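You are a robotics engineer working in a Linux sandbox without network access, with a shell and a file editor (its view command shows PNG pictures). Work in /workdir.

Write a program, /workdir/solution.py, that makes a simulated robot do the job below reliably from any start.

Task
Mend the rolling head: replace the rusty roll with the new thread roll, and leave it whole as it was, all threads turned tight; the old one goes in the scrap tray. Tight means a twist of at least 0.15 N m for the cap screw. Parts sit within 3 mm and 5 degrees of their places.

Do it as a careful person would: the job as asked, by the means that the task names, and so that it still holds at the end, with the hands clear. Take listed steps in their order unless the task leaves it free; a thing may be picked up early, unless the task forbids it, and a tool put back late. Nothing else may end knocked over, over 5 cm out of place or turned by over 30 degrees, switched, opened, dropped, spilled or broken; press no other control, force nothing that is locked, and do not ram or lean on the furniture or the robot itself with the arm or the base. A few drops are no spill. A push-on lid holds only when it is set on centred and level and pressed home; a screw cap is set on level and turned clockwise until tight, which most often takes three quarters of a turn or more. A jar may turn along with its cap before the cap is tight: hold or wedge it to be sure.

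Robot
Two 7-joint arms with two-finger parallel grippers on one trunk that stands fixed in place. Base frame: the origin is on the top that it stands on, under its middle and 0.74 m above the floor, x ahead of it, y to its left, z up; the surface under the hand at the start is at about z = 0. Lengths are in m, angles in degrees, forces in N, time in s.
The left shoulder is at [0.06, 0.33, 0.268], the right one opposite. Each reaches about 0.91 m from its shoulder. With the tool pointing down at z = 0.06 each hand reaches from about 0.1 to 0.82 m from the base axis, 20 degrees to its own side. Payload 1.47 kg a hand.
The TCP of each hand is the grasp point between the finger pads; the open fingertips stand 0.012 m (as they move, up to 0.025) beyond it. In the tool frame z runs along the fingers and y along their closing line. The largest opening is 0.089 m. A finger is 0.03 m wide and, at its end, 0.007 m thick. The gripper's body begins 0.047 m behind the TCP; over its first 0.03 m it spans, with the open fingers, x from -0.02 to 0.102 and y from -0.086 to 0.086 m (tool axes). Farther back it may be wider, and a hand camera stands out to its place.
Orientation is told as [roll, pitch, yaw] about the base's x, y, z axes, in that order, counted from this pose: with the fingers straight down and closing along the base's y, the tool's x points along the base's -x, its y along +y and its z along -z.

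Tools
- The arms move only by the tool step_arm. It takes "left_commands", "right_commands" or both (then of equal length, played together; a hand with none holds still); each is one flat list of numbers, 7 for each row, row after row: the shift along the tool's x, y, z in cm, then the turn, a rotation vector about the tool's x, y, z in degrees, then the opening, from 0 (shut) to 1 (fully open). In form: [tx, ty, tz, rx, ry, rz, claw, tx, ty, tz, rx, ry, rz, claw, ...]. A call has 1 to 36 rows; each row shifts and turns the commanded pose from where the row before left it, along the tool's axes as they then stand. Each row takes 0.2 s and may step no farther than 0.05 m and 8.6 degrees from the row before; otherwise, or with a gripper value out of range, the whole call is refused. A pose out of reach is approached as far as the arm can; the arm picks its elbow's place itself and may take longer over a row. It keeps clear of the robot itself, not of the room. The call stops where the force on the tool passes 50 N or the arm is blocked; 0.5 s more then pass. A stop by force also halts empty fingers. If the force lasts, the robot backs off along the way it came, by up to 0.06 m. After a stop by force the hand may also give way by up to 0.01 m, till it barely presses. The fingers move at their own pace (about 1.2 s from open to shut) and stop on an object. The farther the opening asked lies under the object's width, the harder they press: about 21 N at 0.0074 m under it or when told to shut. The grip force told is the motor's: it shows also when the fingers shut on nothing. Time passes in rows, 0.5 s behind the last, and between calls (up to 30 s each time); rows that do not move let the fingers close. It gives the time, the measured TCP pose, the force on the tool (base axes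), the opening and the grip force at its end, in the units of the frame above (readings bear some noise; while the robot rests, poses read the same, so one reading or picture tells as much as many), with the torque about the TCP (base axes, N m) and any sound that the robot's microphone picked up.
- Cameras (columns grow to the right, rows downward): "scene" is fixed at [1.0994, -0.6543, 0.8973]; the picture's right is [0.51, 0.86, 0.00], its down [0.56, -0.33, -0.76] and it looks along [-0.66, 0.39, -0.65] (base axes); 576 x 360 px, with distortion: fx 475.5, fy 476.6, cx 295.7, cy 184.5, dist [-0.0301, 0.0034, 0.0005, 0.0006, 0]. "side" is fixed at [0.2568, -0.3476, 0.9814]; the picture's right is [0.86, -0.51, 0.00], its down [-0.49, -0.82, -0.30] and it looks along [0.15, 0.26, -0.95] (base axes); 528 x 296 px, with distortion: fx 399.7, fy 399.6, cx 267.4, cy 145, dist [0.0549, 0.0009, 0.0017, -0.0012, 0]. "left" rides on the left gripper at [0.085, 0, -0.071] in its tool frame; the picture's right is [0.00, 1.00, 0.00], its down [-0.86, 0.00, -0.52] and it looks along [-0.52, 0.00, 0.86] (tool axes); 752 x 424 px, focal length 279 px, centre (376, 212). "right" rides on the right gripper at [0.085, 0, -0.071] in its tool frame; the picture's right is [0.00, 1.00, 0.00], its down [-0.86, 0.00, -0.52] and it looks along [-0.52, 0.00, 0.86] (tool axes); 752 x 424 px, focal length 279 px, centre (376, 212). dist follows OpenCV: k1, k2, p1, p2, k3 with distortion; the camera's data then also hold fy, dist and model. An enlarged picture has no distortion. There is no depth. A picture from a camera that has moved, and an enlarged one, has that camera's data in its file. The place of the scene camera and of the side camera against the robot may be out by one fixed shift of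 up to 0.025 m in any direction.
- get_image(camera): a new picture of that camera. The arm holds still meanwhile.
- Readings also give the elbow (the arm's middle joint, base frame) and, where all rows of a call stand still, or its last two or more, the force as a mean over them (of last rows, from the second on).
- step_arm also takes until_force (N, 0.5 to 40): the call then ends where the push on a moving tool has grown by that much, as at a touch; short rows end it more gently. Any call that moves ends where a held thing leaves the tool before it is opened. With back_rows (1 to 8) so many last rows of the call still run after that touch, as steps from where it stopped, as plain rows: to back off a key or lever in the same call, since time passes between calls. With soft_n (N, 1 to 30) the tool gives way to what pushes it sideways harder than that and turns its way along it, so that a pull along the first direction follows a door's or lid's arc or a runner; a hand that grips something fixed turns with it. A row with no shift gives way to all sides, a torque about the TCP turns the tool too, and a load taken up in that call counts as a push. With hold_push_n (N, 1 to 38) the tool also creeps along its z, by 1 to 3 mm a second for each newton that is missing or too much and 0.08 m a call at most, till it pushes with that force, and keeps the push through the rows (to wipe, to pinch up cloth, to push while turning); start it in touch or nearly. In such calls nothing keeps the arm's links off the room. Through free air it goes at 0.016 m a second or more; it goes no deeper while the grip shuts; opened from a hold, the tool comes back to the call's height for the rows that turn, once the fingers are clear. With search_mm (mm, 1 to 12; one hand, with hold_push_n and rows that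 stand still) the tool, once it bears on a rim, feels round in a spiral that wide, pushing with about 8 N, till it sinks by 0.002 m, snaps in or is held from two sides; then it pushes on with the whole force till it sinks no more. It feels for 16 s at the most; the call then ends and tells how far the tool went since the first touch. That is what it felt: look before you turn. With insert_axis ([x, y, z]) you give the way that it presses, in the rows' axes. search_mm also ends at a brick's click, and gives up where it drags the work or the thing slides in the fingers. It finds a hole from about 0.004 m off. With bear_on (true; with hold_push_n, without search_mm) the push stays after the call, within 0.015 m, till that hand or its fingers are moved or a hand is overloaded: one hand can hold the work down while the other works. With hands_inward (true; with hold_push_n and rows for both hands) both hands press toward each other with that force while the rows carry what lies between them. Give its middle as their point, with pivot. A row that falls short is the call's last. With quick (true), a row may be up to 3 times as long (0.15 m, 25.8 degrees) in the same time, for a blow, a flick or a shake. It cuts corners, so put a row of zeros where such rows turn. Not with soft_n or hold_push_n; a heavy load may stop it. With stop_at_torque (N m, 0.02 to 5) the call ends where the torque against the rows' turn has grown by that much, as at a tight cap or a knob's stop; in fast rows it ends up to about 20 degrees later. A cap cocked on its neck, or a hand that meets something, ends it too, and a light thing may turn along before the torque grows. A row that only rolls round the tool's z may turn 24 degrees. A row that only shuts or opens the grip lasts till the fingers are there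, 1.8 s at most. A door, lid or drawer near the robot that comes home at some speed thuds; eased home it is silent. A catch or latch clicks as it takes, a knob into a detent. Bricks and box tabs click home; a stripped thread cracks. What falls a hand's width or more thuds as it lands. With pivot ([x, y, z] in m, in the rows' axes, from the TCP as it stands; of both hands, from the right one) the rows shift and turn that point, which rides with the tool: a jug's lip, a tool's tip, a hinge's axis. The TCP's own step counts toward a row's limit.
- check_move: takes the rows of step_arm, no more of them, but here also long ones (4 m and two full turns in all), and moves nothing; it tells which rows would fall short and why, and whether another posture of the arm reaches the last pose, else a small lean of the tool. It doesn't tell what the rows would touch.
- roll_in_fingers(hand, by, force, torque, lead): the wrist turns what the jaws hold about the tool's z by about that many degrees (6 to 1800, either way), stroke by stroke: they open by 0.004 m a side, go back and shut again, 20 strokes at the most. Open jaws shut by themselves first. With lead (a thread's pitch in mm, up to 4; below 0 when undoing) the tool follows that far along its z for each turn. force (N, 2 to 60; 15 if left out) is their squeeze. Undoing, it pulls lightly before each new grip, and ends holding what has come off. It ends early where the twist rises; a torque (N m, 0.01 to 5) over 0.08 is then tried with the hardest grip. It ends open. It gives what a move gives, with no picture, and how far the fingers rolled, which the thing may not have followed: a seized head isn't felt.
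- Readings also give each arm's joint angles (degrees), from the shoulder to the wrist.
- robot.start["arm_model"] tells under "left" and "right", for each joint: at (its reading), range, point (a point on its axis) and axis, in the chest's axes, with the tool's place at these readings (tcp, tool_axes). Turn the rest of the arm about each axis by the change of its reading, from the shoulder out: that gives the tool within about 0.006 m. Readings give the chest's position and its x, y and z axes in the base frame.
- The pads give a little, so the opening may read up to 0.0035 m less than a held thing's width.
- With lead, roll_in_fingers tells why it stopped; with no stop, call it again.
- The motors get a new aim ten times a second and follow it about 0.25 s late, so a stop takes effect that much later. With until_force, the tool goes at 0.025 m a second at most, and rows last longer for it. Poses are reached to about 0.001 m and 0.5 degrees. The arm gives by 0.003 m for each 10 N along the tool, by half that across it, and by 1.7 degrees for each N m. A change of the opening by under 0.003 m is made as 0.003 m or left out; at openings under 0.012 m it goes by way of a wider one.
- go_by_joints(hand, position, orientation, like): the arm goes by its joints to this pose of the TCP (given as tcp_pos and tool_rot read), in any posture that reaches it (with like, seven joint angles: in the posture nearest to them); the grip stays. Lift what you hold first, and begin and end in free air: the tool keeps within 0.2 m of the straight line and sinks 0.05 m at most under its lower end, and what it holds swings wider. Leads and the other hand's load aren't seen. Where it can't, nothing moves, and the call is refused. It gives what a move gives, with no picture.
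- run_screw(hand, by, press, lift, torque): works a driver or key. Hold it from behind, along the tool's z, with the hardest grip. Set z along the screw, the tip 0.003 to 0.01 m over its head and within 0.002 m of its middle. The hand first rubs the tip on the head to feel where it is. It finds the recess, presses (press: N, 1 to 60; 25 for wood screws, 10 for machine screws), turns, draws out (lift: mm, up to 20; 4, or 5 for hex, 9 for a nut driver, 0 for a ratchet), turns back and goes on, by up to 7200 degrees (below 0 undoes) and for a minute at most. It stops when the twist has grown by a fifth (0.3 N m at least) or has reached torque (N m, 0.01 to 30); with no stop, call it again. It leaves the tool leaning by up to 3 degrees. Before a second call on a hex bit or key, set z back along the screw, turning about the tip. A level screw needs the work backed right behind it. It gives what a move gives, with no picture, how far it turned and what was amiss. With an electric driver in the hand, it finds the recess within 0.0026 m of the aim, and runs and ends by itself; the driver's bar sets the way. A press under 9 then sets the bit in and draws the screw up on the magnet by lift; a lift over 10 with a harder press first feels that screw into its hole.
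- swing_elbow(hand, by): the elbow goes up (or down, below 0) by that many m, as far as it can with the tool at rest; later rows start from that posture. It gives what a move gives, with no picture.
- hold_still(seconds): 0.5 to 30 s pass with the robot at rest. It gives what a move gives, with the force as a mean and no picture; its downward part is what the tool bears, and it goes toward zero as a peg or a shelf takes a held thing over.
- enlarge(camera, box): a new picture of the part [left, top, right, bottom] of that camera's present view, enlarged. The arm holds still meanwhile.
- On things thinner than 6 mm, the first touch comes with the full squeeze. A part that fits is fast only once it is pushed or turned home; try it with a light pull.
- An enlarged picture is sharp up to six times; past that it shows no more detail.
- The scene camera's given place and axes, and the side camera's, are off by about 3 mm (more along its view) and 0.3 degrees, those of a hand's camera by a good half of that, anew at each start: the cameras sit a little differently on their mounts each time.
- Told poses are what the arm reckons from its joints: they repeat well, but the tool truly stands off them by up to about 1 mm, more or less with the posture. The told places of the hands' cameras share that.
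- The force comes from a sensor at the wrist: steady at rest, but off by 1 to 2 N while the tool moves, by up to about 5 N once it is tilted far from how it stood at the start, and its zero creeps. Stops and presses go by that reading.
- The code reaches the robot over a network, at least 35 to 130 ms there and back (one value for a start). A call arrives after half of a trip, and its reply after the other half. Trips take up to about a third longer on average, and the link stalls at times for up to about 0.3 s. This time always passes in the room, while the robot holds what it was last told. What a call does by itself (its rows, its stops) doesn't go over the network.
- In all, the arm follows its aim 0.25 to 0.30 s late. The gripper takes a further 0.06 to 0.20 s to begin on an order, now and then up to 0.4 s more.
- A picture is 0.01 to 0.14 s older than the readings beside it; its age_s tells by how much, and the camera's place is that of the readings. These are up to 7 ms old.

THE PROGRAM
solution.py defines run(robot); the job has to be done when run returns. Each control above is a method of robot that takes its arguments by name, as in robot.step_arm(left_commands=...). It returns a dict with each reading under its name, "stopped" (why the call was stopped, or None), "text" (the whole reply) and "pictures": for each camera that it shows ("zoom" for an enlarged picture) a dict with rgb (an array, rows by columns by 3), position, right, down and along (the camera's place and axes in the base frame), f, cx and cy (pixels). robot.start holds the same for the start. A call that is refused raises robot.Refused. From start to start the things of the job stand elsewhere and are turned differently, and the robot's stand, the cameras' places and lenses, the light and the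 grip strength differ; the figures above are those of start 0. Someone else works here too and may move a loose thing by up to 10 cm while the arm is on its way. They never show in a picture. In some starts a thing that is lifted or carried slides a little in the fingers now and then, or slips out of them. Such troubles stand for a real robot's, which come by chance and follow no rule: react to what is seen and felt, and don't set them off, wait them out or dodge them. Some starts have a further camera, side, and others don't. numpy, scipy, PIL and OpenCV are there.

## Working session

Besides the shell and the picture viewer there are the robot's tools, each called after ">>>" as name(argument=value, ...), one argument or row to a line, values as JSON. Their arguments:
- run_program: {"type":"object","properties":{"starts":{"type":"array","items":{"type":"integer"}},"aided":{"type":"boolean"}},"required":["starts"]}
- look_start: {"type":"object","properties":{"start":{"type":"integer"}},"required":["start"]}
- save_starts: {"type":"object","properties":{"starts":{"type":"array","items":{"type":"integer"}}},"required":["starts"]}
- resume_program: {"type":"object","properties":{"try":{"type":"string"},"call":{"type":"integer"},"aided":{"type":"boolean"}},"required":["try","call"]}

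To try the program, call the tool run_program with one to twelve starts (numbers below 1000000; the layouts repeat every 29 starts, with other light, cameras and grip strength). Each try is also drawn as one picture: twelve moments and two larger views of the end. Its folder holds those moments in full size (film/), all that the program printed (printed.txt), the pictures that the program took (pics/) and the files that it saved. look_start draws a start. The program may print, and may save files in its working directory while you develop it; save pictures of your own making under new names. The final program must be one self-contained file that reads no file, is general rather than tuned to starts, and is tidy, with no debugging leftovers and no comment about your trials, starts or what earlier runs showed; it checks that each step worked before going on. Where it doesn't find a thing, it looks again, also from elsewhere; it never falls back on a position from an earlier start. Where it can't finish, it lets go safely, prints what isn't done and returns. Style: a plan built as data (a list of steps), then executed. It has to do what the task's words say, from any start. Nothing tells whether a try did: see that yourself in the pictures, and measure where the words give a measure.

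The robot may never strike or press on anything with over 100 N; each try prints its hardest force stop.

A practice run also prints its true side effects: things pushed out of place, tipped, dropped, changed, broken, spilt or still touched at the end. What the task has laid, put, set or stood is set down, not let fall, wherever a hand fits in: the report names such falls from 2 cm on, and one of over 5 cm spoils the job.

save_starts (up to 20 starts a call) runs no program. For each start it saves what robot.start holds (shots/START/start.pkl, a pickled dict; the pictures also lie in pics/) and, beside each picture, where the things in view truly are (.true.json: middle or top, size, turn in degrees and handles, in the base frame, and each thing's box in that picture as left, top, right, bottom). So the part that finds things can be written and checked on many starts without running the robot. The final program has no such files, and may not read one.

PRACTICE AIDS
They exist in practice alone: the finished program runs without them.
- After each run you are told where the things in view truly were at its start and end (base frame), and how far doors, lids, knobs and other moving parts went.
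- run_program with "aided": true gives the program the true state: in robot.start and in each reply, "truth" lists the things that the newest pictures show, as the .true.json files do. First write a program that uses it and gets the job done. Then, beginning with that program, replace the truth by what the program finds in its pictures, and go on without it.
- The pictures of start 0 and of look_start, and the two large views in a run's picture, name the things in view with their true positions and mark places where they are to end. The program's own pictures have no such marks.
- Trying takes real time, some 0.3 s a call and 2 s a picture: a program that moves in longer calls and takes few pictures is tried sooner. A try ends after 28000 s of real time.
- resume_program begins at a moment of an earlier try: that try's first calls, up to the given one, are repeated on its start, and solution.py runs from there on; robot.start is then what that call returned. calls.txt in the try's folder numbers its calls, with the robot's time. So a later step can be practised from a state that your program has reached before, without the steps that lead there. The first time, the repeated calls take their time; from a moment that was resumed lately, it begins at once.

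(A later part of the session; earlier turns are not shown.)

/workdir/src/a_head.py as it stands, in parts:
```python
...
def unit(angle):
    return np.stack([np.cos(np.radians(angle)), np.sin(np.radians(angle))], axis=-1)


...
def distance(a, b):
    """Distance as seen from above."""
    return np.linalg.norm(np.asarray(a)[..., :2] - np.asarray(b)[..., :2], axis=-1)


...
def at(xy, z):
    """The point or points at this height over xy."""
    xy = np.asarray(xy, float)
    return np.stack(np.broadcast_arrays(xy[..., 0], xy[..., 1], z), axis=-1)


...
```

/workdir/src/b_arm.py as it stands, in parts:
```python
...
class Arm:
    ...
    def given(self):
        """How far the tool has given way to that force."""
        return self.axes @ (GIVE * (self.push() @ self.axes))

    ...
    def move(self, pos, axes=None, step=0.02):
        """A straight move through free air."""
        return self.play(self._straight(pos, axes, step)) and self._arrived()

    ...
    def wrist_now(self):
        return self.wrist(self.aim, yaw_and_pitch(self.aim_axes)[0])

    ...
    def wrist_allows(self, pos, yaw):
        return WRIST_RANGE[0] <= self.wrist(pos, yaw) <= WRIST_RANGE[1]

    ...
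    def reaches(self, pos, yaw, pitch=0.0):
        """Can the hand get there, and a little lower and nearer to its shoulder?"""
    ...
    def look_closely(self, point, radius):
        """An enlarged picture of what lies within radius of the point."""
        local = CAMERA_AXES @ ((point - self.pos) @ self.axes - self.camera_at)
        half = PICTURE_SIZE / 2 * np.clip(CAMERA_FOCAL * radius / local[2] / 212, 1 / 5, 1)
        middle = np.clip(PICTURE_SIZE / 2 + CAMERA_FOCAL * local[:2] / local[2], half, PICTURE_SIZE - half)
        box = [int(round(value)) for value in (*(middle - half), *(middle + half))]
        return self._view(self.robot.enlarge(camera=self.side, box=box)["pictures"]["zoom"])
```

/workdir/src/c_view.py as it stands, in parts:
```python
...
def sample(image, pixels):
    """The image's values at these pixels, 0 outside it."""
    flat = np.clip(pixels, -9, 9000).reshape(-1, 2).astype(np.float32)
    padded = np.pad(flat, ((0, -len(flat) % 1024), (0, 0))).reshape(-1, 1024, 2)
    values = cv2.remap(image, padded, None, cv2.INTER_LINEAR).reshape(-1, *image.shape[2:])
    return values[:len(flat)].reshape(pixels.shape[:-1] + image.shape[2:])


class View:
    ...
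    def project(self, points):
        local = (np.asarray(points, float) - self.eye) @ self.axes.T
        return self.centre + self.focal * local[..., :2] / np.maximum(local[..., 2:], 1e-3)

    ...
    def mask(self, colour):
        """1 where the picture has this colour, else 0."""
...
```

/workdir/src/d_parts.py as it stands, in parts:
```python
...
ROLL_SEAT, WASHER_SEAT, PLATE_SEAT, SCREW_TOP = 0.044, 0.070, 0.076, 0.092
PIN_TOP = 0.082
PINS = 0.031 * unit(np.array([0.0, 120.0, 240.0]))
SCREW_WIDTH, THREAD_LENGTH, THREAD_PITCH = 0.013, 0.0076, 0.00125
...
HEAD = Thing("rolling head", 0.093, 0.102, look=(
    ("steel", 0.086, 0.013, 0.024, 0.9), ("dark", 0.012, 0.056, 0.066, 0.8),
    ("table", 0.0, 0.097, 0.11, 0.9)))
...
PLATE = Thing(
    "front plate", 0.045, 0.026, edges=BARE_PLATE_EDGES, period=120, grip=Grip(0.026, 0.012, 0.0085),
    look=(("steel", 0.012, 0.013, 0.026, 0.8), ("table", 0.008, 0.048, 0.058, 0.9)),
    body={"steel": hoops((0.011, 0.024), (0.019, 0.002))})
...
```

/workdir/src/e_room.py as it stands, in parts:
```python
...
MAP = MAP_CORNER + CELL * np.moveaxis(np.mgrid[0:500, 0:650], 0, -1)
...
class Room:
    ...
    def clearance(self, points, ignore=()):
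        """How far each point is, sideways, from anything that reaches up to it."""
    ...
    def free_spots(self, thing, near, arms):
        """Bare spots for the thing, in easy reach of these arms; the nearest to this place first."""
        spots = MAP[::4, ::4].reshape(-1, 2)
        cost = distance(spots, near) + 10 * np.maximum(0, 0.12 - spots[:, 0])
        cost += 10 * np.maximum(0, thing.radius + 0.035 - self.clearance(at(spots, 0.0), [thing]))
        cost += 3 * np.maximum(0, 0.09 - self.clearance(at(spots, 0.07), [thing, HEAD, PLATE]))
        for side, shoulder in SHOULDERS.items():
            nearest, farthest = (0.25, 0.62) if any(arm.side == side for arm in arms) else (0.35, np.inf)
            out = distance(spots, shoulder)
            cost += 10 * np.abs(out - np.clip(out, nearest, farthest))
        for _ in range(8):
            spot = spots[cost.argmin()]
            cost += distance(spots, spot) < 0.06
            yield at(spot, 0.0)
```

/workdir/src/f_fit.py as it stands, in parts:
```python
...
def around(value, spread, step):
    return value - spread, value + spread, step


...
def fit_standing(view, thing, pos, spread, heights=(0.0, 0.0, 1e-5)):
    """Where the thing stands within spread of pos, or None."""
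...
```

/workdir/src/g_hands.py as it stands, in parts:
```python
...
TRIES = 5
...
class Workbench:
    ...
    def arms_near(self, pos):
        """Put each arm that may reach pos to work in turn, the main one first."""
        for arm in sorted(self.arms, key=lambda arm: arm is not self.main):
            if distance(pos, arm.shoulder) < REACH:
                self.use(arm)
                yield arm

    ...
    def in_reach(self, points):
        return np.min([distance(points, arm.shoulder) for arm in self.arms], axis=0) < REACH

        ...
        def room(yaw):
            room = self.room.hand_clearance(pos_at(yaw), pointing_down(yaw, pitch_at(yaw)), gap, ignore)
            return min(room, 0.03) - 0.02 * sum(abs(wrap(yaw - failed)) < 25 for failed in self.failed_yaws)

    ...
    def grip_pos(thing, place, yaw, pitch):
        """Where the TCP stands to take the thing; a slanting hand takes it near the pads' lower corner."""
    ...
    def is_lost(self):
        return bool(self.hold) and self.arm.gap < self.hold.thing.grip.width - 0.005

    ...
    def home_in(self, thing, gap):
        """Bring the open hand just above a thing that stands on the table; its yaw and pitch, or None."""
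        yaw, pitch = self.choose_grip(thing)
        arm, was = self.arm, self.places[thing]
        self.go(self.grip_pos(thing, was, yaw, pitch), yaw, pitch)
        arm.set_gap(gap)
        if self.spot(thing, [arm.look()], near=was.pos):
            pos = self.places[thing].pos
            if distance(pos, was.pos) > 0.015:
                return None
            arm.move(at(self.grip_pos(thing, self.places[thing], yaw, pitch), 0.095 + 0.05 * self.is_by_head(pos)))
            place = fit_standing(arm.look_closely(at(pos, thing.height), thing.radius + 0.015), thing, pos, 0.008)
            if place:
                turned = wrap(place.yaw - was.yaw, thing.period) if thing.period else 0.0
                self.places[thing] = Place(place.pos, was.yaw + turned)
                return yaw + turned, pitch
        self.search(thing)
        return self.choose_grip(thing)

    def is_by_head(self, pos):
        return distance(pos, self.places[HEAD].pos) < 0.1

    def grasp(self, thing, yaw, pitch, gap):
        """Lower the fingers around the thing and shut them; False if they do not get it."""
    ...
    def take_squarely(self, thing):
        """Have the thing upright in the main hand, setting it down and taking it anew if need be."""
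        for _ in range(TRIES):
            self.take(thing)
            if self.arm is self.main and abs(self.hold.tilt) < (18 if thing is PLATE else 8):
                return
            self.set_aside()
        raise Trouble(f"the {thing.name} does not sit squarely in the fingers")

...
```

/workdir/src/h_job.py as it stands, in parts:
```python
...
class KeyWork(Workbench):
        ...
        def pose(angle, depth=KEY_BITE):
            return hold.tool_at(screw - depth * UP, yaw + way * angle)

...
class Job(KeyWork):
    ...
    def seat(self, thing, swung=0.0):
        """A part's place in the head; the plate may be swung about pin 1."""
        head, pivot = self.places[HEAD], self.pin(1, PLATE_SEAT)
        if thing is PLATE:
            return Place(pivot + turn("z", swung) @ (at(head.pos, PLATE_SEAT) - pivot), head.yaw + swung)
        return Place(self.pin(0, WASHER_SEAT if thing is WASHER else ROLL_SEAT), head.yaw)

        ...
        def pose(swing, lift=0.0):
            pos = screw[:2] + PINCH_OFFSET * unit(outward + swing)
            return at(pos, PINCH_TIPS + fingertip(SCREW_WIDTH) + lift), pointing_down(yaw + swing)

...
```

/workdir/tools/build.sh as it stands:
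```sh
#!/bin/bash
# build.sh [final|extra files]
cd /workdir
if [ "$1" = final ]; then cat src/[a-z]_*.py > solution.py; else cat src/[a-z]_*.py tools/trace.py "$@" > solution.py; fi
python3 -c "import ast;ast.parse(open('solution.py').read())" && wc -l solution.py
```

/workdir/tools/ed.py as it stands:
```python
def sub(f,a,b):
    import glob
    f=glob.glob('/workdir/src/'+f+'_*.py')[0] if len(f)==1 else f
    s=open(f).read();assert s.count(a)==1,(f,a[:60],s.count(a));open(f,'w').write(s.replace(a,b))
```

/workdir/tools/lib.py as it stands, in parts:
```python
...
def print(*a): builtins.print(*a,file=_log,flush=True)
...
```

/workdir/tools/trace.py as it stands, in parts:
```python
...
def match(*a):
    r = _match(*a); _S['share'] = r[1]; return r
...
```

```bash
cd /workdir && cat > /tmp/e.py <<'EOF'
exec(open('tools/ed.py').read())
sub('g', '''        for _ in range(TRIES):
            if arm.pos[2] > pos[2] + 0.0012 and not self.is_lost():
                aside += 1.5 * at(arm.given(), 0.0)
''', '''        for _ in range(8):
            if arm.pos[2] > pos[2] + 0.0012 and not self.is_lost():
                aside += np.clip(2 * at(arm.given(), 0.0), -0.0012, 0.0012)
''')
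EOF
python3 /tmp/e.py; cat src/c_view.py src/e_room.py
```

```text
# ---------------------------------------------------------------- pictures

STRONG_EDGE = 0.025
NEAR, FAR, ABOVE = (1, 0), (-1, 0), (0, 1)      # the side that an edge shows from: outward, upward

# Colours as ranges of hue, saturation and value.
COLOURS = {
    "red": ((-20, 11), (0.26, 1.0), (0.08, 1.0)),
    "orange": ((11, 30), (0.42, 1.0), (0.5, 1.0)),
    "handle": ((5, 36), (0.3, 1.0), (0.12, 1.0)),
    "rust": ((9, 31), (0.25, 1.0), (0.1, 0.65)),
    "bronze": ((32, 56), (0.38, 1.0), (0.2, 1.0)),
    "blue": ((200, 240), (0.42, 1.0), (0.15, 1.0)),
}


def tint(rgb):
    """Colour without brightness: the logarithms of red and of blue over green."""
    tone = np.log(cv2.GaussianBlur(rgb.astype(np.float32), (0, 0), 0.8) + 4)
    return tone[..., [0, 2]] - tone[..., 1:2]


def table_colour(views):
    """Tint and brightness of the table: the commonest colour in the views that is not grey."""
    tints = np.vstack([tint(view.rgb)[::4, ::4].reshape(-1, 2) for view in views])
    greens = np.concatenate([view.rgb[::4, ::4, 1].ravel() for view in views])
    coloured = (np.hypot(*tints.T) > 0.18) & (greens > 50)
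    counts, *bins = np.histogram2d(*tints[coloured].T, bins=60, range=[[-1.2, 1.2]] * 2)
    peak = np.unravel_index(ndimage.gaussian_filter(counts, 1).argmax(), counts.shape)
    near = np.hypot(*(tints - [bins[0][peak[0]] + 0.02, bins[1][peak[1]] + 0.02]).T) < 0.15
    return np.median(tints[near], axis=0), float(np.median(greens[near]))


def sample(image, pixels):
    """The image's values at these pixels, 0 outside it."""
    flat = np.clip(pixels, -9, 9000).reshape(-1, 2).astype(np.float32)
    padded = np.pad(flat, ((0, -len(flat) % 1024), (0, 0))).reshape(-1, 1024, 2)
    values = cv2.remap(image, padded, None, cv2.INTER_LINEAR).reshape(-1, *image.shape[2:])
    return values[:len(flat)].reshape(pixels.shape[:-1] + image.shape[2:])


class View:
    """One picture, the place that it was taken from, and the table's colour in that camera."""

    def __init__(self, picture, eye, table):
        self.rgb, self.eye, self.table = picture["rgb"], eye, table
        self.axes = np.array([picture[name] for name in ("right", "down", "along")], float)
        self.focal = picture["f"]
        self.centre = np.array([picture["cx"], picture["cy"]], float)
        self._tensors = {}

    def project(self, points):
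        local = (np.asarray(points, float) - self.eye) @ self.axes.T
        return self.centre + self.focal * local[..., :2] / np.maximum(local[..., 2:], 1e-3)

    def shows(self, pixels):
        height, width = self.rgb.shape[:2]
        return np.all((pixels >= 2) & (pixels <= [width - 3, height - 3]), axis=-1)

    def mask(self, colour):
        """1 where the picture has this colour, else 0."""
        rgb = cv2.GaussianBlur(self.rgb.astype(np.float32) / 255, (0, 0), 0.7)
        if colour in COLOURS:
            hsv = cv2.cvtColor(rgb, cv2.COLOR_RGB2HSV)
            hsv[..., 0] = (hsv[..., 0] + 30) % 360 - 30
            low, high = np.array(COLOURS[colour]).T
            return np.all((hsv >= low) & (hsv <= high), axis=2).astype(np.float32)
        tints, brightness = tint(self.rgb), rgb[..., 1] * 255 / self.table[1]
        table = (np.linalg.norm(tints - self.table[0], axis=2) < 0.16) & (brightness > 0.3)
        grey = ~table & (np.linalg.norm(tints, axis=2) < 0.3)
        masks = {"table": table, "steel": grey & (brightness > 0.8), "dark": brightness < 0.72,
                 "black": ~table & (np.linalg.norm(tints, axis=2) < 0.45) & (brightness < 0.6)}
        return masks[colour].astype(np.float32)

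    def edge_strength(self, pixels, normals, blur=0):
        """How much more the colour changes across an edge at these pixels than along it."""
        if blur not in self._tensors:
            tone = cv2.GaussianBlur(np.sqrt(self.rgb.astype(np.float32) / 255), (0, 0), 0.8)
            gx, gy = (cv2.Sobel(tone, cv2.CV_32F, i, 1 - i, scale=0.125) for i in (1, 0))
            tensor = np.dstack([(gx * gx - gy * gy).mean(2), (2 * gx * gy).mean(2)])
            if blur:
                size = np.linalg.norm(tensor, axis=2, keepdims=True) + 1e-12
                tensor = cv2.GaussianBlur(tensor / size * np.tanh(size / STRONG_EDGE ** 2), (0, 0), blur)
            self._tensors[blur] = tensor
        tensor = sample(self._tensors[blur], pixels)
        nx, ny = normals[..., 0], normals[..., 1]
        return tensor[..., 0] * (nx * nx - ny * ny) + tensor[..., 1] * 2 * nx * ny


def level_edge(points, out, seen):
    """Points on a level edge with this outward side, as rows of (point, tangent, facing)."""
    return np.stack(np.broadcast_arrays(points, np.cross(UP, out), seen[0] * out + seen[1] * UP), axis=1)


def rim(radius, z, seen=ABOVE, centre=(0.0, 0.0), arc=(0.0, 360.0)):
    count = max(4, int(radius * np.radians(arc[1] - arc[0]) / 0.0012))
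    out = at(unit(arc[0] + (np.arange(count) + 0.5) * (arc[1] - arc[0]) / count), 0.0)
    return level_edge(at(centre, z) + radius * out, out, seen)


def outline(corners, radius, z, seen=ABOVE):
    """The level outline at this distance around a polygon."""
    pieces = []
    for i, corner in enumerate(corners):
        after = corners[(i + 1) % len(corners)]
        first, last = bearing(corner - corners[i - 1]) - 90, bearing(after - corner) - 90
        pieces.append(rim(radius, z, seen, corner, (first, first + (last - first) % 360)))
        out = at(unit(last), 0.0)
        side = np.linspace(at(corner, z), at(after, z), int(distance(corner, after) / 0.0015))
        pieces.append(level_edge(side + radius * out, out, seen))
    return np.vstack(pieces)


def draw(view, edges, origin, axes):
    """Pixels and picture normals of a part's edges at one pose or many, and which are seen."""
    points, tangents, facing = (edges[:, i] @ np.swapaxes(axes, -1, -2) for i in range(3))
    points = points + origin[..., None, :]
    pixels = view.project(points)
    along = view.project(points + 1e-4 * tangents) - pixels
    normals = along[..., ::-1] * [1, -1] / (np.linalg.norm(along, axis=-1, keepdims=True) + 1e-9)
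    visible = (np.sum(facing * (view.eye - points), axis=-1) >= 0) & view.shows(pixels)
    return pixels, normals, visible


def snap(view, pixels, normals, reach):
    """The way from each pixel along its normal to the best edge within reach, and its weight."""
    steps = np.arange(-reach - 0.5, reach + 0.51, 0.25)
    probes = pixels[:, None] + steps[:, None] * normals[:, None]
    strength = np.sqrt(np.maximum(view.edge_strength(probes, normals[:, None]), 0))
    strength = ndimage.gaussian_filter1d(strength, 2.0, axis=1, mode="nearest")
    peaks, inner = np.zeros_like(strength), strength[:, 1:-1]
    peaks[:, 1:-1] = np.where((inner > strength[:, :-2]) & (inner >= strength[:, 2:]), inner, 0)
    peaks = np.tanh(peaks / STRONG_EDGE)
    best = np.argmax(peaks * np.exp(-0.5 * (steps / reach) ** 2), axis=1)
    return steps[best], peaks[np.arange(len(best)), best]


def refine(sights, edges, guess, sway):
    """Fit the parameters of a part's pose to the edges in each (view, pose function) pair.

    sway tells how far each parameter may be from its guess.  Gives the parameters and the
    share of the part's edges that the pictures then bear out.
    """
    guess = found = np.array(guess, float)

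    def misses(parameters, matches):
        out = []
        for (view, pose), (points, targets, normals, weight) in zip(sights, matches):
            origin, axes = pose(parameters)
            out.append(np.sum((view.project(points @ axes.T + origin) - targets) * normals, axis=1) * weight)
        return np.concatenate(out + [(parameters - guess) / sway])

    for reach in (4.0, 3.0, 2.0, 1.5):
        matches = []
        for view, pose in sights:
            pixels, normals, visible = draw(view, edges, *pose(found))
            if visible.sum() < 10:
                return found, 0.0
            pixels, normals = pixels[visible], normals[visible]
            way, weight = snap(view, pixels, normals, reach)
            matches.append((edges[visible, 0], pixels + way[:, None] * normals, normals, weight))
        found = least_squares(misses, found, loss="soft_l1", f_scale=0.4, x_scale=sway,
                              max_nfev=8, args=(matches,)).x
    weights = np.concatenate([match[3] for match in matches])
    return found, float(np.mean((weights > 0.25) & (np.abs(misses(found, matches)[:len(weights)]) < weights)))


def match(view, edges, pose, ranges):
    """Search each parameter's (low, high, step) for the part, and refine the best few poses.

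    A step should move the part's edges by about a millimetre.  Gives what refine gives.
    """
    steps = np.array([step for _, _, step in ranges])
    grid = lattice(*[np.arange(low, high + step / 2, step) for low, high, step in ranges])
    trials, few = grid.reshape(-1, len(ranges)), edges[::1 + len(edges) // 160]
    blur = max(1, round(0.0005 * view.focal / np.linalg.norm(pose(trials.mean(0))[0] - view.eye)))
    scores = []
    for batch in np.array_split(trials, 1 + len(trials) // 1000):
        pixels, normals, visible = draw(view, few, *pose(batch))
        scores.append(np.sum(view.edge_strength(pixels, normals, blur) * visible, axis=1))
    scores = np.concatenate(scores).reshape(grid.shape[:-1])
    peaks = np.where(scores == ndimage.maximum_filter(scores, 3), scores, -np.inf).ravel()
    best = [i for i in np.argsort(-peaks)[:4] if peaks[i] > -np.inf]
    return max((refine([(view, pose)], edges, trials[i], 2 * steps) for i in best), key=lambda fit: fit[1])


# ---------------------------------------------------------------- the table from above

CELL, MAP_CORNER = 0.002, np.array([-0.15, -0.65])
MAP = MAP_CORNER + CELL * np.moveaxis(np.mgrid[0:500, 0:650], 0, -1)


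def from_above(view, image, z):
    """The image laid onto the map at this height."""
    corner = at(MAP_CORNER, z) - view.eye
    camera = np.array([[view.focal, 0, view.centre[0]], [0, view.focal, view.centre[1]], [0, 0, 1]])
    warp = camera @ view.axes @ np.column_stack([[0, CELL, 0], [CELL, 0, 0], corner])
    ahead = (at(MAP, z) - view.eye) @ view.axes[2] > 0.01
    return ahead * cv2.warpPerspective(image, warp, MAP.shape[1::-1], flags=cv2.INTER_LINEAR | cv2.WARP_INVERSE_MAP)


def likeness(view, thing):
    """A map of how much each place looks like the thing; about 1 where it is."""
    score = np.ones(MAP.shape[:2])
    for colour, z, inner, outer, share in thing.look:
        cells = int(outer / CELL)
        radii = CELL * np.hypot(*np.mgrid[-cells:cells + 1, -cells:cells + 1])
        ring = ((radii >= inner) & (radii <= outer)).astype(np.float32)
        found = cv2.filter2D(from_above(view, view.mask(colour), z), -1, ring / ring.sum())
        score *= np.minimum(found / share, 1.15)
    return score


def sighting(views, thing, allowed):
    """The allowed place where the views agree best that the thing is, or None."""
    score = np.sort([likeness(view, thing) for view in views], axis=0)[-2:].mean(0) * allowed
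    score = ndimage.gaussian_filter(score, 0.7)
    if score.max() < 0.6:
        return None
    patches, _ = ndimage.label(score > 0.95 * score.max())
    return MAP[patches == patches.flat[score.argmax()]].mean(0)


def leads(views, thing, allowed):
    """The likeliest few points for the middle of a thing that may lie any way, by its main colour."""
    colour, points = next(iter(thing.body.items()))
    masks, heights = [view.mask(colour) for view in views], np.arange(0.005, 0.11, 0.01)
    blur = np.ptp(points[:, 0]) / CELL / 3
    voxels = at(MAP, heights[:, None, None])
    scores = []
    for z, layer in zip(heights, voxels):
        patches = [cv2.GaussianBlur(share, (0, 0), blur) - cv2.GaussianBlur(share, (0, 0), 3 * blur + 5)
                   for share in (from_above(view, mask, z) for view, mask in zip(views, masks))]
        scores.append(np.sort(patches, axis=0)[-3:].mean(0) * allowed(layer) - z / 2)
    scores, found = np.array(scores), []
    while len(found) < 4 and scores.max() > 0.08:
        found.append(voxels.reshape(-1, 3)[scores.argmax()])
        scores[np.linalg.norm((voxels - found[-1]) * [1, 1, 0.5], axis=-1) < 0.03] = 0
    return found


class Room:
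    """Where there is room on the table: maps of the bare table, and the things on it."""

    LEVELS = (0.0, 0.07, 0.17, TALL)

    def __init__(self, views, places):
        """A place is clear from a height on if some line of sight passes there and meets the table.

        Narrow bays do not count as clear: they may lie under a roof.  Above the tallest things all
        is clear but for what lies beyond the table, where walls may stand.
        """
        def away_from(cells):
            return (CELL * ndimage.distance_transform_edt(~cells)).astype(np.float32)

        self.places, self.maps = places, []
        clear = np.zeros(MAP.shape[:2], bool)
        for thing, place in places.items():
            clear |= distance(MAP, place.pos) < thing.radius + 0.015
        bases = np.any([distance(MAP, shoulder) < 0.07 for shoulder in SHOULDERS.values()], axis=0)
        lows = [view.mask("table") + view.mask("red") + view.mask("blue") for view in views]
        for z in self.LEVELS[:-1]:
            clear |= np.max([from_above(view, low, z) for view, low in zip(views, lows)], axis=0) > 0.5
            blocked = ndimage.binary_opening(~clear, iterations=2, border_value=1)
            clear = away_from(away_from(blocked) > 0.06) < 0.06
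            self.maps.append(away_from(bases | ~clear))
        table = cv2.convexHull(cv2.findNonZero((clear | bases).astype(np.uint8)))
        self.maps.append(away_from(cv2.fillConvexPoly(np.zeros(clear.shape), table, 1) == 0))

    def clearance(self, points, ignore=()):
        """How far each point is, sideways, from anything that reaches up to it."""
        cells = ((points[..., :2] - MAP_CORNER) / CELL)[..., ::-1]
        levels = np.digitize(points[..., 2] + 0.01, self.LEVELS[1:])
        room = np.choose(levels, [sample(level_map, cells) for level_map in self.maps])
        for thing, place in self.places.items():
            if thing not in ignore:
                below = points[..., 2] < place.pos[2] + thing.height + 0.01
                room = np.where(below, np.minimum(room, distance(points, place.pos) - thing.radius), room)
        return room

    def hand_clearance(self, pos, axes, gap, ignore):
        """The least clearance of the fingers, their knuckles, the body with the camera, and the wrist."""
        points = [(x, side * (gap / 2 + out), z) for x in (-0.015, 0.015) for side in (-1, 1)
                  for out, z in ((0.012, 0.02), (0.035, -0.025))]
        across = np.linspace(-1, 1, 5) * max(0.07, gap / 2 + 0.042)
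        body = lattice(np.linspace(-0.02, 0.102, 5), across, [-0.047]).reshape(-1, 3)
        wrist = hoops((0.055, -0.12), (0.045, -0.2))
        return self.clearance(pos + np.vstack([points, body, wrist]) @ axes.T, ignore).min()

    def lets_pass(self, poses):
        """Is the way through these poses clear of tall things, or as clear as its ends?"""
        rooms = [self.hand_clearance(pos, axes, FULL_GAP, self.places) for pos, axes, _ in poses]
        return min(rooms) >= min(0.003, rooms[0], rooms[-1])

    def off_walls(self, pos):
        """The nearest point to pos at which the hand can turn all round without meeting a wall."""
        if self.clearance(at(pos, TALL), self.places) > 0.14:
            return pos
        inner = MAP[self.maps[-1] > 0.14]
        return at(inner[distance(inner, pos).argmin()], pos[2])

    def free_spots(self, thing, near, arms):
        """Bare spots for the thing, in easy reach of these arms; the nearest to this place first."""
        spots = MAP[::4, ::4].reshape(-1, 2)
        cost = distance(spots, near) + 10 * np.maximum(0, 0.12 - spots[:, 0])
        cost += 10 * np.maximum(0, thing.radius + 0.035 - self.clearance(at(spots, 0.0), [thing]))
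        cost += 3 * np.maximum(0, 0.09 - self.clearance(at(spots, 0.07), [thing, HEAD, PLATE]))
        for side, shoulder in SHOULDERS.items():
            nearest, farthest = (0.25, 0.62) if any(arm.side == side for arm in arms) else (0.35, np.inf)
            out = distance(spots, shoulder)
            cost += 10 * np.abs(out - np.clip(out, nearest, farthest))
        for _ in range(8):
            spot = spots[cost.argmin()]
            cost += distance(spots, spot) < 0.06
            yield at(spot, 0.0)
```

```bash
cd /workdir && cat src/f_fit.py
```

```text
# ---------------------------------------------------------------- measuring things

GOOD_FIT = 0.45
PITCHES = (-28.0, 45.0)     # within these the hand stays off the table


def around(value, spread, step):
    return value - spread, value + spread, step


def upright(values):
    """The pose of a thing that stands at x, y, z with this yaw."""
    return values[..., :3], turn("z", values[..., 3])


def fit_standing(view, thing, pos, spread, heights=(0.0, 0.0, 1e-5)):
    """Where the thing stands within spread of pos, or None."""
    yaws = (0.0, thing.period - 2.0, 2.0) if thing.period else (0.0, 0.0, 1e-3)
    step = 0.002 if thing.period else 0.001
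    ranges = [around(pos[0], spread, step), around(pos[1], spread, step),
              (pos[2] + heights[0], pos[2] + heights[1], heights[2]), yaws]
    found, share = match(view, thing.edges, upright, ranges)
    return Place(found[:3], found[3]) if share > GOOD_FIT else None


def fit_head(views, tool_axes, pos):
    """The head's place and the camera's shift, from views of the plate at several wrist turns."""
    singles = [fit_standing(view, PLATE, at(pos, PLATE_SEAT), 0.012, (-0.003, 0.003, 0.003)) for view in views]
    seen = [(view, axes, place) for view, axes, place in zip(views, tool_axes, singles) if place]
    if len(seen) < 3:
        return None
    x, y, *shift = np.linalg.lstsq(np.vstack([np.hstack([np.eye(3, 2), -axes]) for _, axes, _ in seen]),
                                   np.concatenate([place.pos - PLATE_SEAT * UP for _, _, place in seen]),
                                   rcond=None)[0]
    sights = [(view, lambda p, axes=axes: (at(p, PLATE_SEAT) - axes @ p[3:], turn("z", p[2])))
              for view, axes, _ in seen]
    found = [x, y, seen[0][2].yaw, *shift]
    for _ in range(3):
        found, share = refine(sights, PLATE_EDGES, found, np.array([0.003, 0.003, 3, 0.003, 0.003, 0.003]))
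    return (Place(at(found, 0.0), found[2]), found[3:]) if share > GOOD_FIT else None


def rustiest_side(views, head):
    """The direction from the head's middle to the roll whose rim is the rustiest."""
    def rust(yaw):
        rim_points = at(head.pos[:2] + 0.031 * unit(yaw) + 0.019 * unit(yaw + np.arange(-90, 91, 5)), WASHER_SEAT)
        return np.mean([sample(view.mask("rust"), view.project(rim_points)) for view in views])

    sides = head.yaw + np.array([0, 120, 240])
    shares = np.array([rust(yaw) for yaw in sides])
    if shares.max() < 0.1 or shares.max() < 2 * np.median(shares):
        raise Trouble("no roll stands out as rusty")
    return sides[shares.argmax()]


def fit_rise(view, edges, seat):
    """How far a part stands above this seat, or None if it is not seen there."""
    (x, y, z), yaw = seat.pos, seat.yaw
    found, share = match(view, edges, upright, [
        around(x, 0, 1e-4), around(y, 0, 1e-4), (z - 0.002, z + 0.012, 0.0005), around(yaw, 0, 0.1)])
    return found[2] - z if share > GOOD_FIT else None


def fit_oblong(view, thing, pos):
    """The place and long way of the key's handle or of the tray, from its colour near pos; or None."""
    colour, z, length, width = OBLONGS[thing]
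    coloured = ndimage.binary_opening(ndimage.binary_fill_holes(from_above(view, view.mask(colour), z) > 0.5))
    patches, _ = ndimage.label(coloured)
    near = patches[coloured & (distance(MAP, pos) < width / 2 + 0.006)]
    if not len(near):
        return None
    cells = MAP[patches == np.bincount(near).argmax()]
    spreads, ways = np.linalg.eigh(np.cov(cells.T))
    if np.abs(np.sqrt(12 * spreads) - [width, length]).max() > 0.016:
        return None
    return Place(at(cells.mean(0), 0.0), bearing(ways[:, 1]))


def breed(views, thing, near, spread, twins):
    """Breed a swarm of poses towards the one whose colours and edges the views bear out best.

    Of two poses that are borne out alike the lower wins, and none lies on one of the thing's twins.
    Gives that pose and its colours' share.
    """
    chance, middle = np.random.default_rng(0), thing.height / 2 * UP
    points = np.vstack(list(thing.body.values())) - middle
    masks = [{colour: view.mask(colour) for colour in thing.body} for view in views]
    middles, turns = chance.normal(near, spread, (8000, 3)), Rotation.random(8000, chance)
    for size in np.geomspace(0.007, 0.0005, 15):
        axes = turns.as_matrix()
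        middles[:, 2] = np.maximum(middles[:, 2], -(axes[:, 2] @ points.T).min(1))
        origins, shares, lines = middles - axes @ middle, [], [0.0]
        for view, own_masks in zip(views, masks):
            blur = max(1, round(size / 2 * view.focal / np.linalg.norm(near - view.eye)))
            for colour, body in thing.body.items():
                pixels = view.project(origins[:, None] + body @ np.swapaxes(axes, 1, 2))
                shares.append(sample(cv2.GaussianBlur(own_masks[colour], (0, 0), blur), pixels).mean(1))
            if thing.edges is not None:
                pixels, normals, visible = draw(view, thing.edges[::len(thing.edges) // 90], origins, axes)
                lines.append(blur * np.mean(view.edge_strength(pixels, normals, blur) * visible, axis=1))
        barred = (np.linalg.norm(middles[:, None] - twins, axis=2) < 0.012).any(1)
        best = np.argsort(barred + 4 * middles[:, 2] - np.mean(shares, axis=0) - sum(lines) / len(views))[:80]
        parents = np.repeat(best, 20)
        middles = chance.normal(middles[parents], size / 2)
        turns = Rotation.from_rotvec(chance.normal(0, size / 2 / thing.radius, middles.shape)) * turns[parents]
    return origins[best[0]], axes[best[0]], np.mean(shares, axis=0)[best[0]]


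def fit_lying(views, thing, near, twins):
    """The place of a thing that lies any way with its middle near this point, or None."""
    fits = []
    for spread in (0.009, 0.003, 0.006):
        pos, axes, share = breed(views, thing, near, spread * max(1.0, thing.radius / 0.03), twins)
        if thing.edges is not None:
            def pose(values, bred=axes):
                return values[:3], Rotation.from_rotvec(values[3:], degrees=True).as_matrix() @ bred

            sights, sway = [(view, pose) for view in views], np.repeat([0.002, 4.0], 3)
            values, edge_share = refine(sights, thing.edges, [*pos, 0, 0, 0], sway)
            (pos, axes), share = pose(values), 0.5 * share + 0.8 * edge_share
        fits.append((pos, axes, share))
        near = pos + thing.height / 2 * axes[:, 2]
        if share > 0.9:
            break
    pos, axes, share = max(fits, key=lambda fit: fit[2])
    if share < 0.52:
        return None
    if axes[2, 2] < 0 and thing is not PLATE:
        pos, axes = pos + thing.height * axes[:, 2], axes @ turn("x", 180.0)
    yaw = bearing(axes[:, 0])
    place = Place(pos, yaw, axes @ turn("z", -yaw))
    if axes[2, 2] < np.cos(np.radians(12 if thing.edges is None else 5)):
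        return place
    pos = place.middle(thing) - thing.height / 2 * UP
    return Place(at(pos, 0.0) if pos[2] < 0.003 else pos, yaw)


@dataclass
class Hold:
    """How a thing sits in the fingers.

    values are the tool's x, y, z of the middle of its top face, its tilt about the fingers'
    closing line, and its yaw against the tool's.
    """

    thing: Thing
    values: np.ndarray

    pitches = PITCHES

    @property
    def tilt(self):
        return self.values[3]

    @property
    def spin(self):
        return self.values[4]

    @property
    def length(self):
        return self.thing.height

    @property
    def pitch(self):
        """The tool's pitch that brings the thing the nearest to upright."""
        return np.clip(-self.tilt, *self.pitches)

    @property
    def hang(self):
        """How far the thing may reach below the TCP."""
        return np.linalg.norm(self.pose(self.values)[0]) + 0.01

    def pose(self, values):
        """The middle of the thing's underside, and its axes, in the tool's frame."""
        axes = turn("y", values[..., 3]) @ TOOL_DOWN @ turn("z", values[..., 4])
        return values[..., :3] - self.length * axes[..., 2], axes

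    def tool_at(self, foot, yaw):
        """The tool's pose at this yaw that brings the thing's underside down to foot."""
        axes = pointing_down(yaw, self.pitch)
        edge = self.thing.radius * abs(np.sin(np.radians(self.tilt + self.pitch)))
        return foot + edge * UP - axes @ self.pose(self.values)[0], axes

    def measure(self, arm):
        """Take the values from a look at the thing; False if it is not made out."""
        def pose(values):
            origin, own_axes = self.pose(values)
            return arm.pos + origin @ arm.axes.T, arm.axes @ own_axes

        x, _, z, tilt, spin = self.values
        view = arm.look_closely(arm.pos + arm.axes @ [x, 0, z + 0.012], self.thing.radius + 0.02)
        y_range, spin_range = around(0, 0, 0.0003), around(spin, 0, 1.0 if self.thing.period else 1e-3)
        fits = []
        for x_range, z_range, tilt_range in (
                (around(x, 0.002, 0.001), around(z, 0.002, 0.001), around(tilt, 2, 2)),
                (around(x, 0.012, 0.0015), (z - 0.006, z + 0.024, 0.0015), around(tilt, 42, 3.5))):
            fits.append(match(view, self.thing.edges, pose, [x_range, y_range, z_range, tilt_range, spin_range]))
            if fits[-1][1] > 0.7:
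                break
        values, share = max(fits, key=lambda fit: fit[1])
        if share > GOOD_FIT:
            self.values = values
        return share > GOOD_FIT


class KeyHold(Hold):
    """The key, taken across its handle; the values tell of the handle's middle.

    corners are where the camera sees the key end (the tip, the near and the far edge of the
    handle), as along, down and rounding radius.  The handle's edges are sought in strips at
    these offsets from the shaft, and at least span degrees apart.
    """

    length, pitches, field = KEY_LENGTH, (-60.0, 60.0), 0.06
    corners = np.array([[0.0023, 0.0985, 0.0008], [0.0355, 0.006, 0.004], [-0.0325, -0.004, 0.004]])
    strips, span = np.linspace(-0.0015, 0.0015, 7), 12.0

    def measure(self, arm):
        """Solve for the key's pose from the angles at which its corners show."""
        def misses(values):
            sights = values[:2] + self.corners[:, :2] @ turn("z", values[2])[:2, :2] - arm.camera_at[[0, 2]]
            rounding = np.degrees(self.corners[:, 2] / np.linalg.norm(sights, axis=1))
            return bearing(sights) - 90 + rounding * [-1, -1, 1] - seen

        seen = self.corner_angles(arm)
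        if seen is None:
            return False
        fit = least_squares(misses, self.values[[0, 2, 3]], x_scale=[0.001, 0.001, 1.0])
        if fit.cost > 1e-3 or abs(fit.x[0]) > 0.02 or not -0.02 < fit.x[1] < 0.036:
            return False
        self.values[[0, 2, 3]] = fit.x
        return True

    def corner_angles(self, arm):
        """The angles from the tool's z at which the camera sees the corners, or None."""
        def strip(image, *offsets):
            points = np.array([np.column_stack([x, np.full_like(x, y), z]) for y in offsets])
            return sample(image, view.project(arm.pos + points @ arm.axes.T)).mean(0)

        def slope(*offsets):
            return ndimage.gaussian_filter1d(strip(tone, *offsets), 3, axis=0, order=1)

        view, angles = arm.look_closely(arm.pos, self.field), np.arange(-4.0, 68.0, 0.03)
        x, z = (arm.camera_at[[0, 2]] + 0.18 * unit(90 + angles)).T
        tone, orange = np.sqrt(view.rgb.astype(np.float32)), view.mask("handle")
        coloured = np.max([strip(orange, y) for y in np.linspace(-0.012, 0.012, 5)], axis=0) > 0.5
        runs, count = ndimage.label(ndimage.binary_closing(coloured, np.ones(40)))
        if not count:
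            return None
        handle = angles[runs == np.bincount(runs)[1:].argmax() + 1]
        change = np.linalg.norm(slope(*self.strips), axis=1)
        near = np.argmax(change * (np.abs(angles - handle[0]) < 0.6))
        ends, _ = find_peaks(change * (angles > angles[near] + self.span), height=0.25 * change[near])
        darkening = -slope(*KeyHold.strips)[:, 1] - np.abs(slope(-0.007, -0.006, 0.006, 0.007)[:, 1])
        tip = np.argmax(darkening * (angles < angles[near] - 1))
        return angles[[tip, near, ends[0]]] if len(ends) and darkening[tip] > 0.08 else None


class EndHold(KeyHold):
    """The key, taken by its handle's ends, with the shaft slanting towards the camera's side."""

    field = 0.1
    corners = np.array([[0.0023, 0.0985, 0.0008], [0.003, 0.0065, 0.006], [0.003, -0.0025, 0.006]])
    strips, span = np.array([-0.016, -0.013, -0.01, 0.01, 0.013, 0.016]), 6.5
```

```bash
cd /workdir && awk 'length>110{print FILENAME":"FNR": "length": "$0}' src/*.py; tools/build.sh final; python3 -m pyflakes solution.py 2>&1 | head; python3 - <<'EOF'
import re,ast
src=open('/workdir/solution.py').read()
t=ast.parse(src)
names=set()
for n in ast.walk(t):
    if isinstance(n,(ast.FunctionDef,ast.ClassDef)): names.add(n.name)
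for n in t.body:
    if isinstance(n,ast.Assign):
        for x in ast.walk(n.targets[0]):
            if isinstance(x,ast.Name): names.add(x.id)
for n in sorted(names):
    if len(re.findall(r'\b'+n+r'\b',src))<2: print('unused',n)
EOF
```

```text
src/e_room.py:15: 116:     return ahead * cv2.warpPerspective(image, warp, MAP.shape[1::-1], flags=cv2.INTER_LINEAR | cv2.WARP_INVERSE_MAP)
src/f_fit.py:30: 111:     singles = [fit_standing(view, PLATE, at(pos, PLATE_SEAT), 0.012, (-0.003, 0.003, 0.003)) for view in views]
src/f_fit.py:48: 114:         rim_points = at(head.pos[:2] + 0.031 * unit(yaw) + 0.019 * unit(yaw + np.arange(-90, 91, 5)), WASHER_SEAT)
src/f_fit.py:107: 111:         turns = Rotation.from_rotvec(chance.normal(0, size / 2 / thing.radius, middles.shape)) * turns[parents]
src/f_fit.py:199: 113:             fits.append(match(view, self.thing.edges, pose, [x_range, y_range, z_range, tilt_range, spin_range]))
src/g_hands.py:99: 113:         free = self.in_reach(points) & (self.room.clearance(at(points, 0.0), self.places) > 0.8 * points[..., 2])
src/g_hands.py:103: 113:         return free & np.all([np.linalg.norm(points - middle, axis=-1) > size for middle, size in taken], axis=0)
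src/g_hands.py:161: 117:             return 2e-5 * abs(wrist - 180) + (3e-5 if self.hold else 1e-5) * abs(wrist - arm.wrist_now()) - room(yaw)
src/g_hands.py:163: 119:         yaws = sorted((yaw for yaw in yaws if arm.wrist_allows(pos_at(yaw), yaw) and room(yaw) > least_room), key=cost)
src/g_hands.py:200: 112:         for least_room, arm in ((room, arm) for room in (-0.005, -np.inf) for arm in self.arms_near(place.pos)):
src/g_hands.py:245: 115:             arm.move(at(self.grip_pos(thing, self.places[thing], yaw, pitch), 0.095 + 0.05 * self.is_by_head(pos)))
src/g_hands.py:246: 114:             place = fit_standing(arm.look_closely(at(pos, thing.height), thing.radius + 0.015), thing, pos, 0.008)
src/g_hands.py:362: 114:         """Carry the held thing to above this place; the tool's yaw, or None if it is lost or cannot get there."""
src/g_hands.py:405: 111:         """Set the held thing on the table or in the tray, with the tool at one of these yaws; True if done."""
src/h_job.py:290: 111:         return not self.hold and distance(pos, seat.pos) < 0.004 and abs(pos[2] - seat.pos[2] + 0.001) < 0.0028
src/h_job.py:314: 111:             return [(arm.aim, arm.aim_axes, ajar), *[(*pose(a), ajar) for a in np.linspace(swing, end, 7)[1:]]]
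1927 solution.py
python3.13: No module named pyflakes
```

```bash
cd /workdir && cat > /tmp/e.py <<'EOF'
exec(open('tools/ed.py').read())
sub('e', '''    return ahead * cv2.warpPerspective(image, warp, MAP.shape[1::-1], flags=cv2.INTER_LINEAR | cv2.WARP_INVERSE_MAP)
''', '''    flags = cv2.INTER_LINEAR | cv2.WARP_INVERSE_MAP
    return ahead * cv2.warpPerspective(image, warp, MAP.shape[1::-1], flags=flags)
''')
sub('f', '''    singles = [fit_standing(view, PLATE, at(pos, PLATE_SEAT), 0.012, (-0.003, 0.003, 0.003)) for view in views]
''', '''    heights = around(0.0, 0.003, 0.003)
    singles = [fit_standing(view, PLATE, at(pos, PLATE_SEAT), 0.012, heights) for view in views]
''')
sub('f', '''        rim_points = at(head.pos[:2] + 0.031 * unit(yaw) + 0.019 * unit(yaw + np.arange(-90, 91, 5)), WASHER_SEAT)
        return np.mean([sample(view.mask("rust"), view.project(rim_points)) for view in views])
''', '''        arc = head.pos[:2] + PIN_CIRCLE * unit(yaw) + 0.019 * unit(yaw + np.arange(-90, 91, 5))
        return np.mean([sample(view.mask("rust"), view.project(at(arc, WASHER_SEAT))) for view in views])
''')
sub('d', '''PIN_TOP = 0.082
PINS = 0.031 * unit(''', '''PIN_TOP, PIN_CIRCLE = 0.082, 0.031
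PINS = PIN_CIRCLE * unit(''')
sub('f', '''        turns = Rotation.from_rotvec(chance.normal(0, size / 2 / thing.radius, middles.shape)) * turns[parents]
''', '''        wobbles = chance.normal(0, size / 2 / thing.radius, middles.shape)
        turns = Rotation.from_rotvec(wobbles) * turns[parents]
''')
sub('f', '''            fits.append(match(view, self.thing.edges, pose, [x_range, y_range, z_range, tilt_range, spin_range]))
''', '''            ranges = [x_range, y_range, z_range, tilt_range, spin_range]
            fits.append(match(view, self.thing.edges, pose, ranges))
''')
sub('g', '''        free = self.in_reach(points) & (self.room.clearance(at(points, 0.0), self.places) > 0.8 * points[..., 2])
''', '''        free = self.room.clearance(at(points, 0.0), self.places) > 0.8 * points[..., 2]
''')
sub('g', '''        return free & np.all([np.linalg.norm(points - middle, axis=-1) > size for middle, size in taken], axis=0)
''', '''        apart = np.all([np.linalg.norm(points - middle, axis=-1) > size for middle, size in taken], axis=0)
        return self.in_reach(points) & free & apart
''')
sub('g', '''            return 2e-5 * abs(wrist - 180) + (3e-5 if self.hold else 1e-5) * abs(wrist - arm.wrist_now()) - room(yaw)

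        yaws = sorted((yaw for yaw in yaws if arm.wrist_allows(pos_at(yaw), yaw) and room(yaw) > least_room), key=cost)
        return next((yaw for yaw in yaws[:8] if arm.reaches(pos_at(yaw), yaw, pitch_at(yaw))), None)
''', '''            turning = (3e-5 if self.hold else 1e-5) * abs(wrist - arm.wrist_now())
            return 2e-5 * abs(wrist - 180) + turning - room(yaw)

        yaws = [yaw for yaw in yaws if arm.wrist_allows(pos_at(yaw), yaw) and room(yaw) > least_room]
        yaws.sort(key=cost)
        return next((yaw for yaw in yaws[:8] if arm.reaches(pos_at(yaw), yaw, pitch_at(yaw))), None)
''')
sub('g', '''        for least_room, arm in ((room, arm) for room in (-0.005, -np.inf) for arm in self.arms_near(place.pos)):
''', '''        options = ((room, arm) for room in (-0.005, -np.inf) for arm in self.arms_near(place.pos))
        for least_room, arm in options:
''')
sub('g', '''            arm.move(at(self.grip_pos(thing, self.places[thing], yaw, pitch), 0.095 + 0.05 * self.is_by_head(pos)))
            place = fit_standing(arm.look_closely(at(pos, thing.height), thing.radius + 0.015), thing, pos, 0.008)
''', '''            height = 0.145 if distance(pos, self.places[HEAD].pos) < 0.1 else 0.095
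            arm.move(at(self.grip_pos(thing, self.places[thing], yaw, pitch), height))
            view = arm.look_closely(at(pos, thing.height), thing.radius + 0.015)
            place = fit_standing(view, thing, pos, 0.008)
''')
sub('g', '''    def is_by_head(self, pos):
        return distance(pos, self.places[HEAD].pos) < 0.1

''', '')
sub('g', '''"""Carry the held thing to above this place; the tool's yaw, or None if it is lost or cannot get there."""''', '''"""Carry the held thing to above this place; the tool's yaw, or None if it does not get there."""''')
sub('g', '''"""Set the held thing on the table or in the tray, with the tool at one of these yaws; True if done."""''', '''"""Set the held thing down at pos, with the tool at one of these yaws; True if that is done."""''')
sub('h', '''        pos = self.places[thing].pos
        return not self.hold and distance(pos, seat.pos) < 0.004 and abs(pos[2] - seat.pos[2] + 0.001) < 0.0028
''', '''        miss = self.places[thing].pos - seat.pos
        return not self.hold and np.hypot(*miss[:2]) < 0.004 and -0.0038 < miss[2] < 0.0018
''')
sub('h', '''            return [(arm.aim, arm.aim_axes, ajar), *[(*pose(a), ajar) for a in np.linspace(swing, end, 7)[1:]]]
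''', '''            poses = [(arm.aim, arm.aim_axes), *map(pose, np.linspace(swing, end, 7)[1:])]
            return [(pos, axes, ajar) for pos, axes in poses]
''')
EOF
python3 /tmp/e.py; awk 'length>110{print FILENAME":"FNR": "length}' src/*.py; grep -n "is_by_head" src/*.py tools/*.py; tools/build.sh final; cp -r src src_v3
```

```text
1935 solution.py
```

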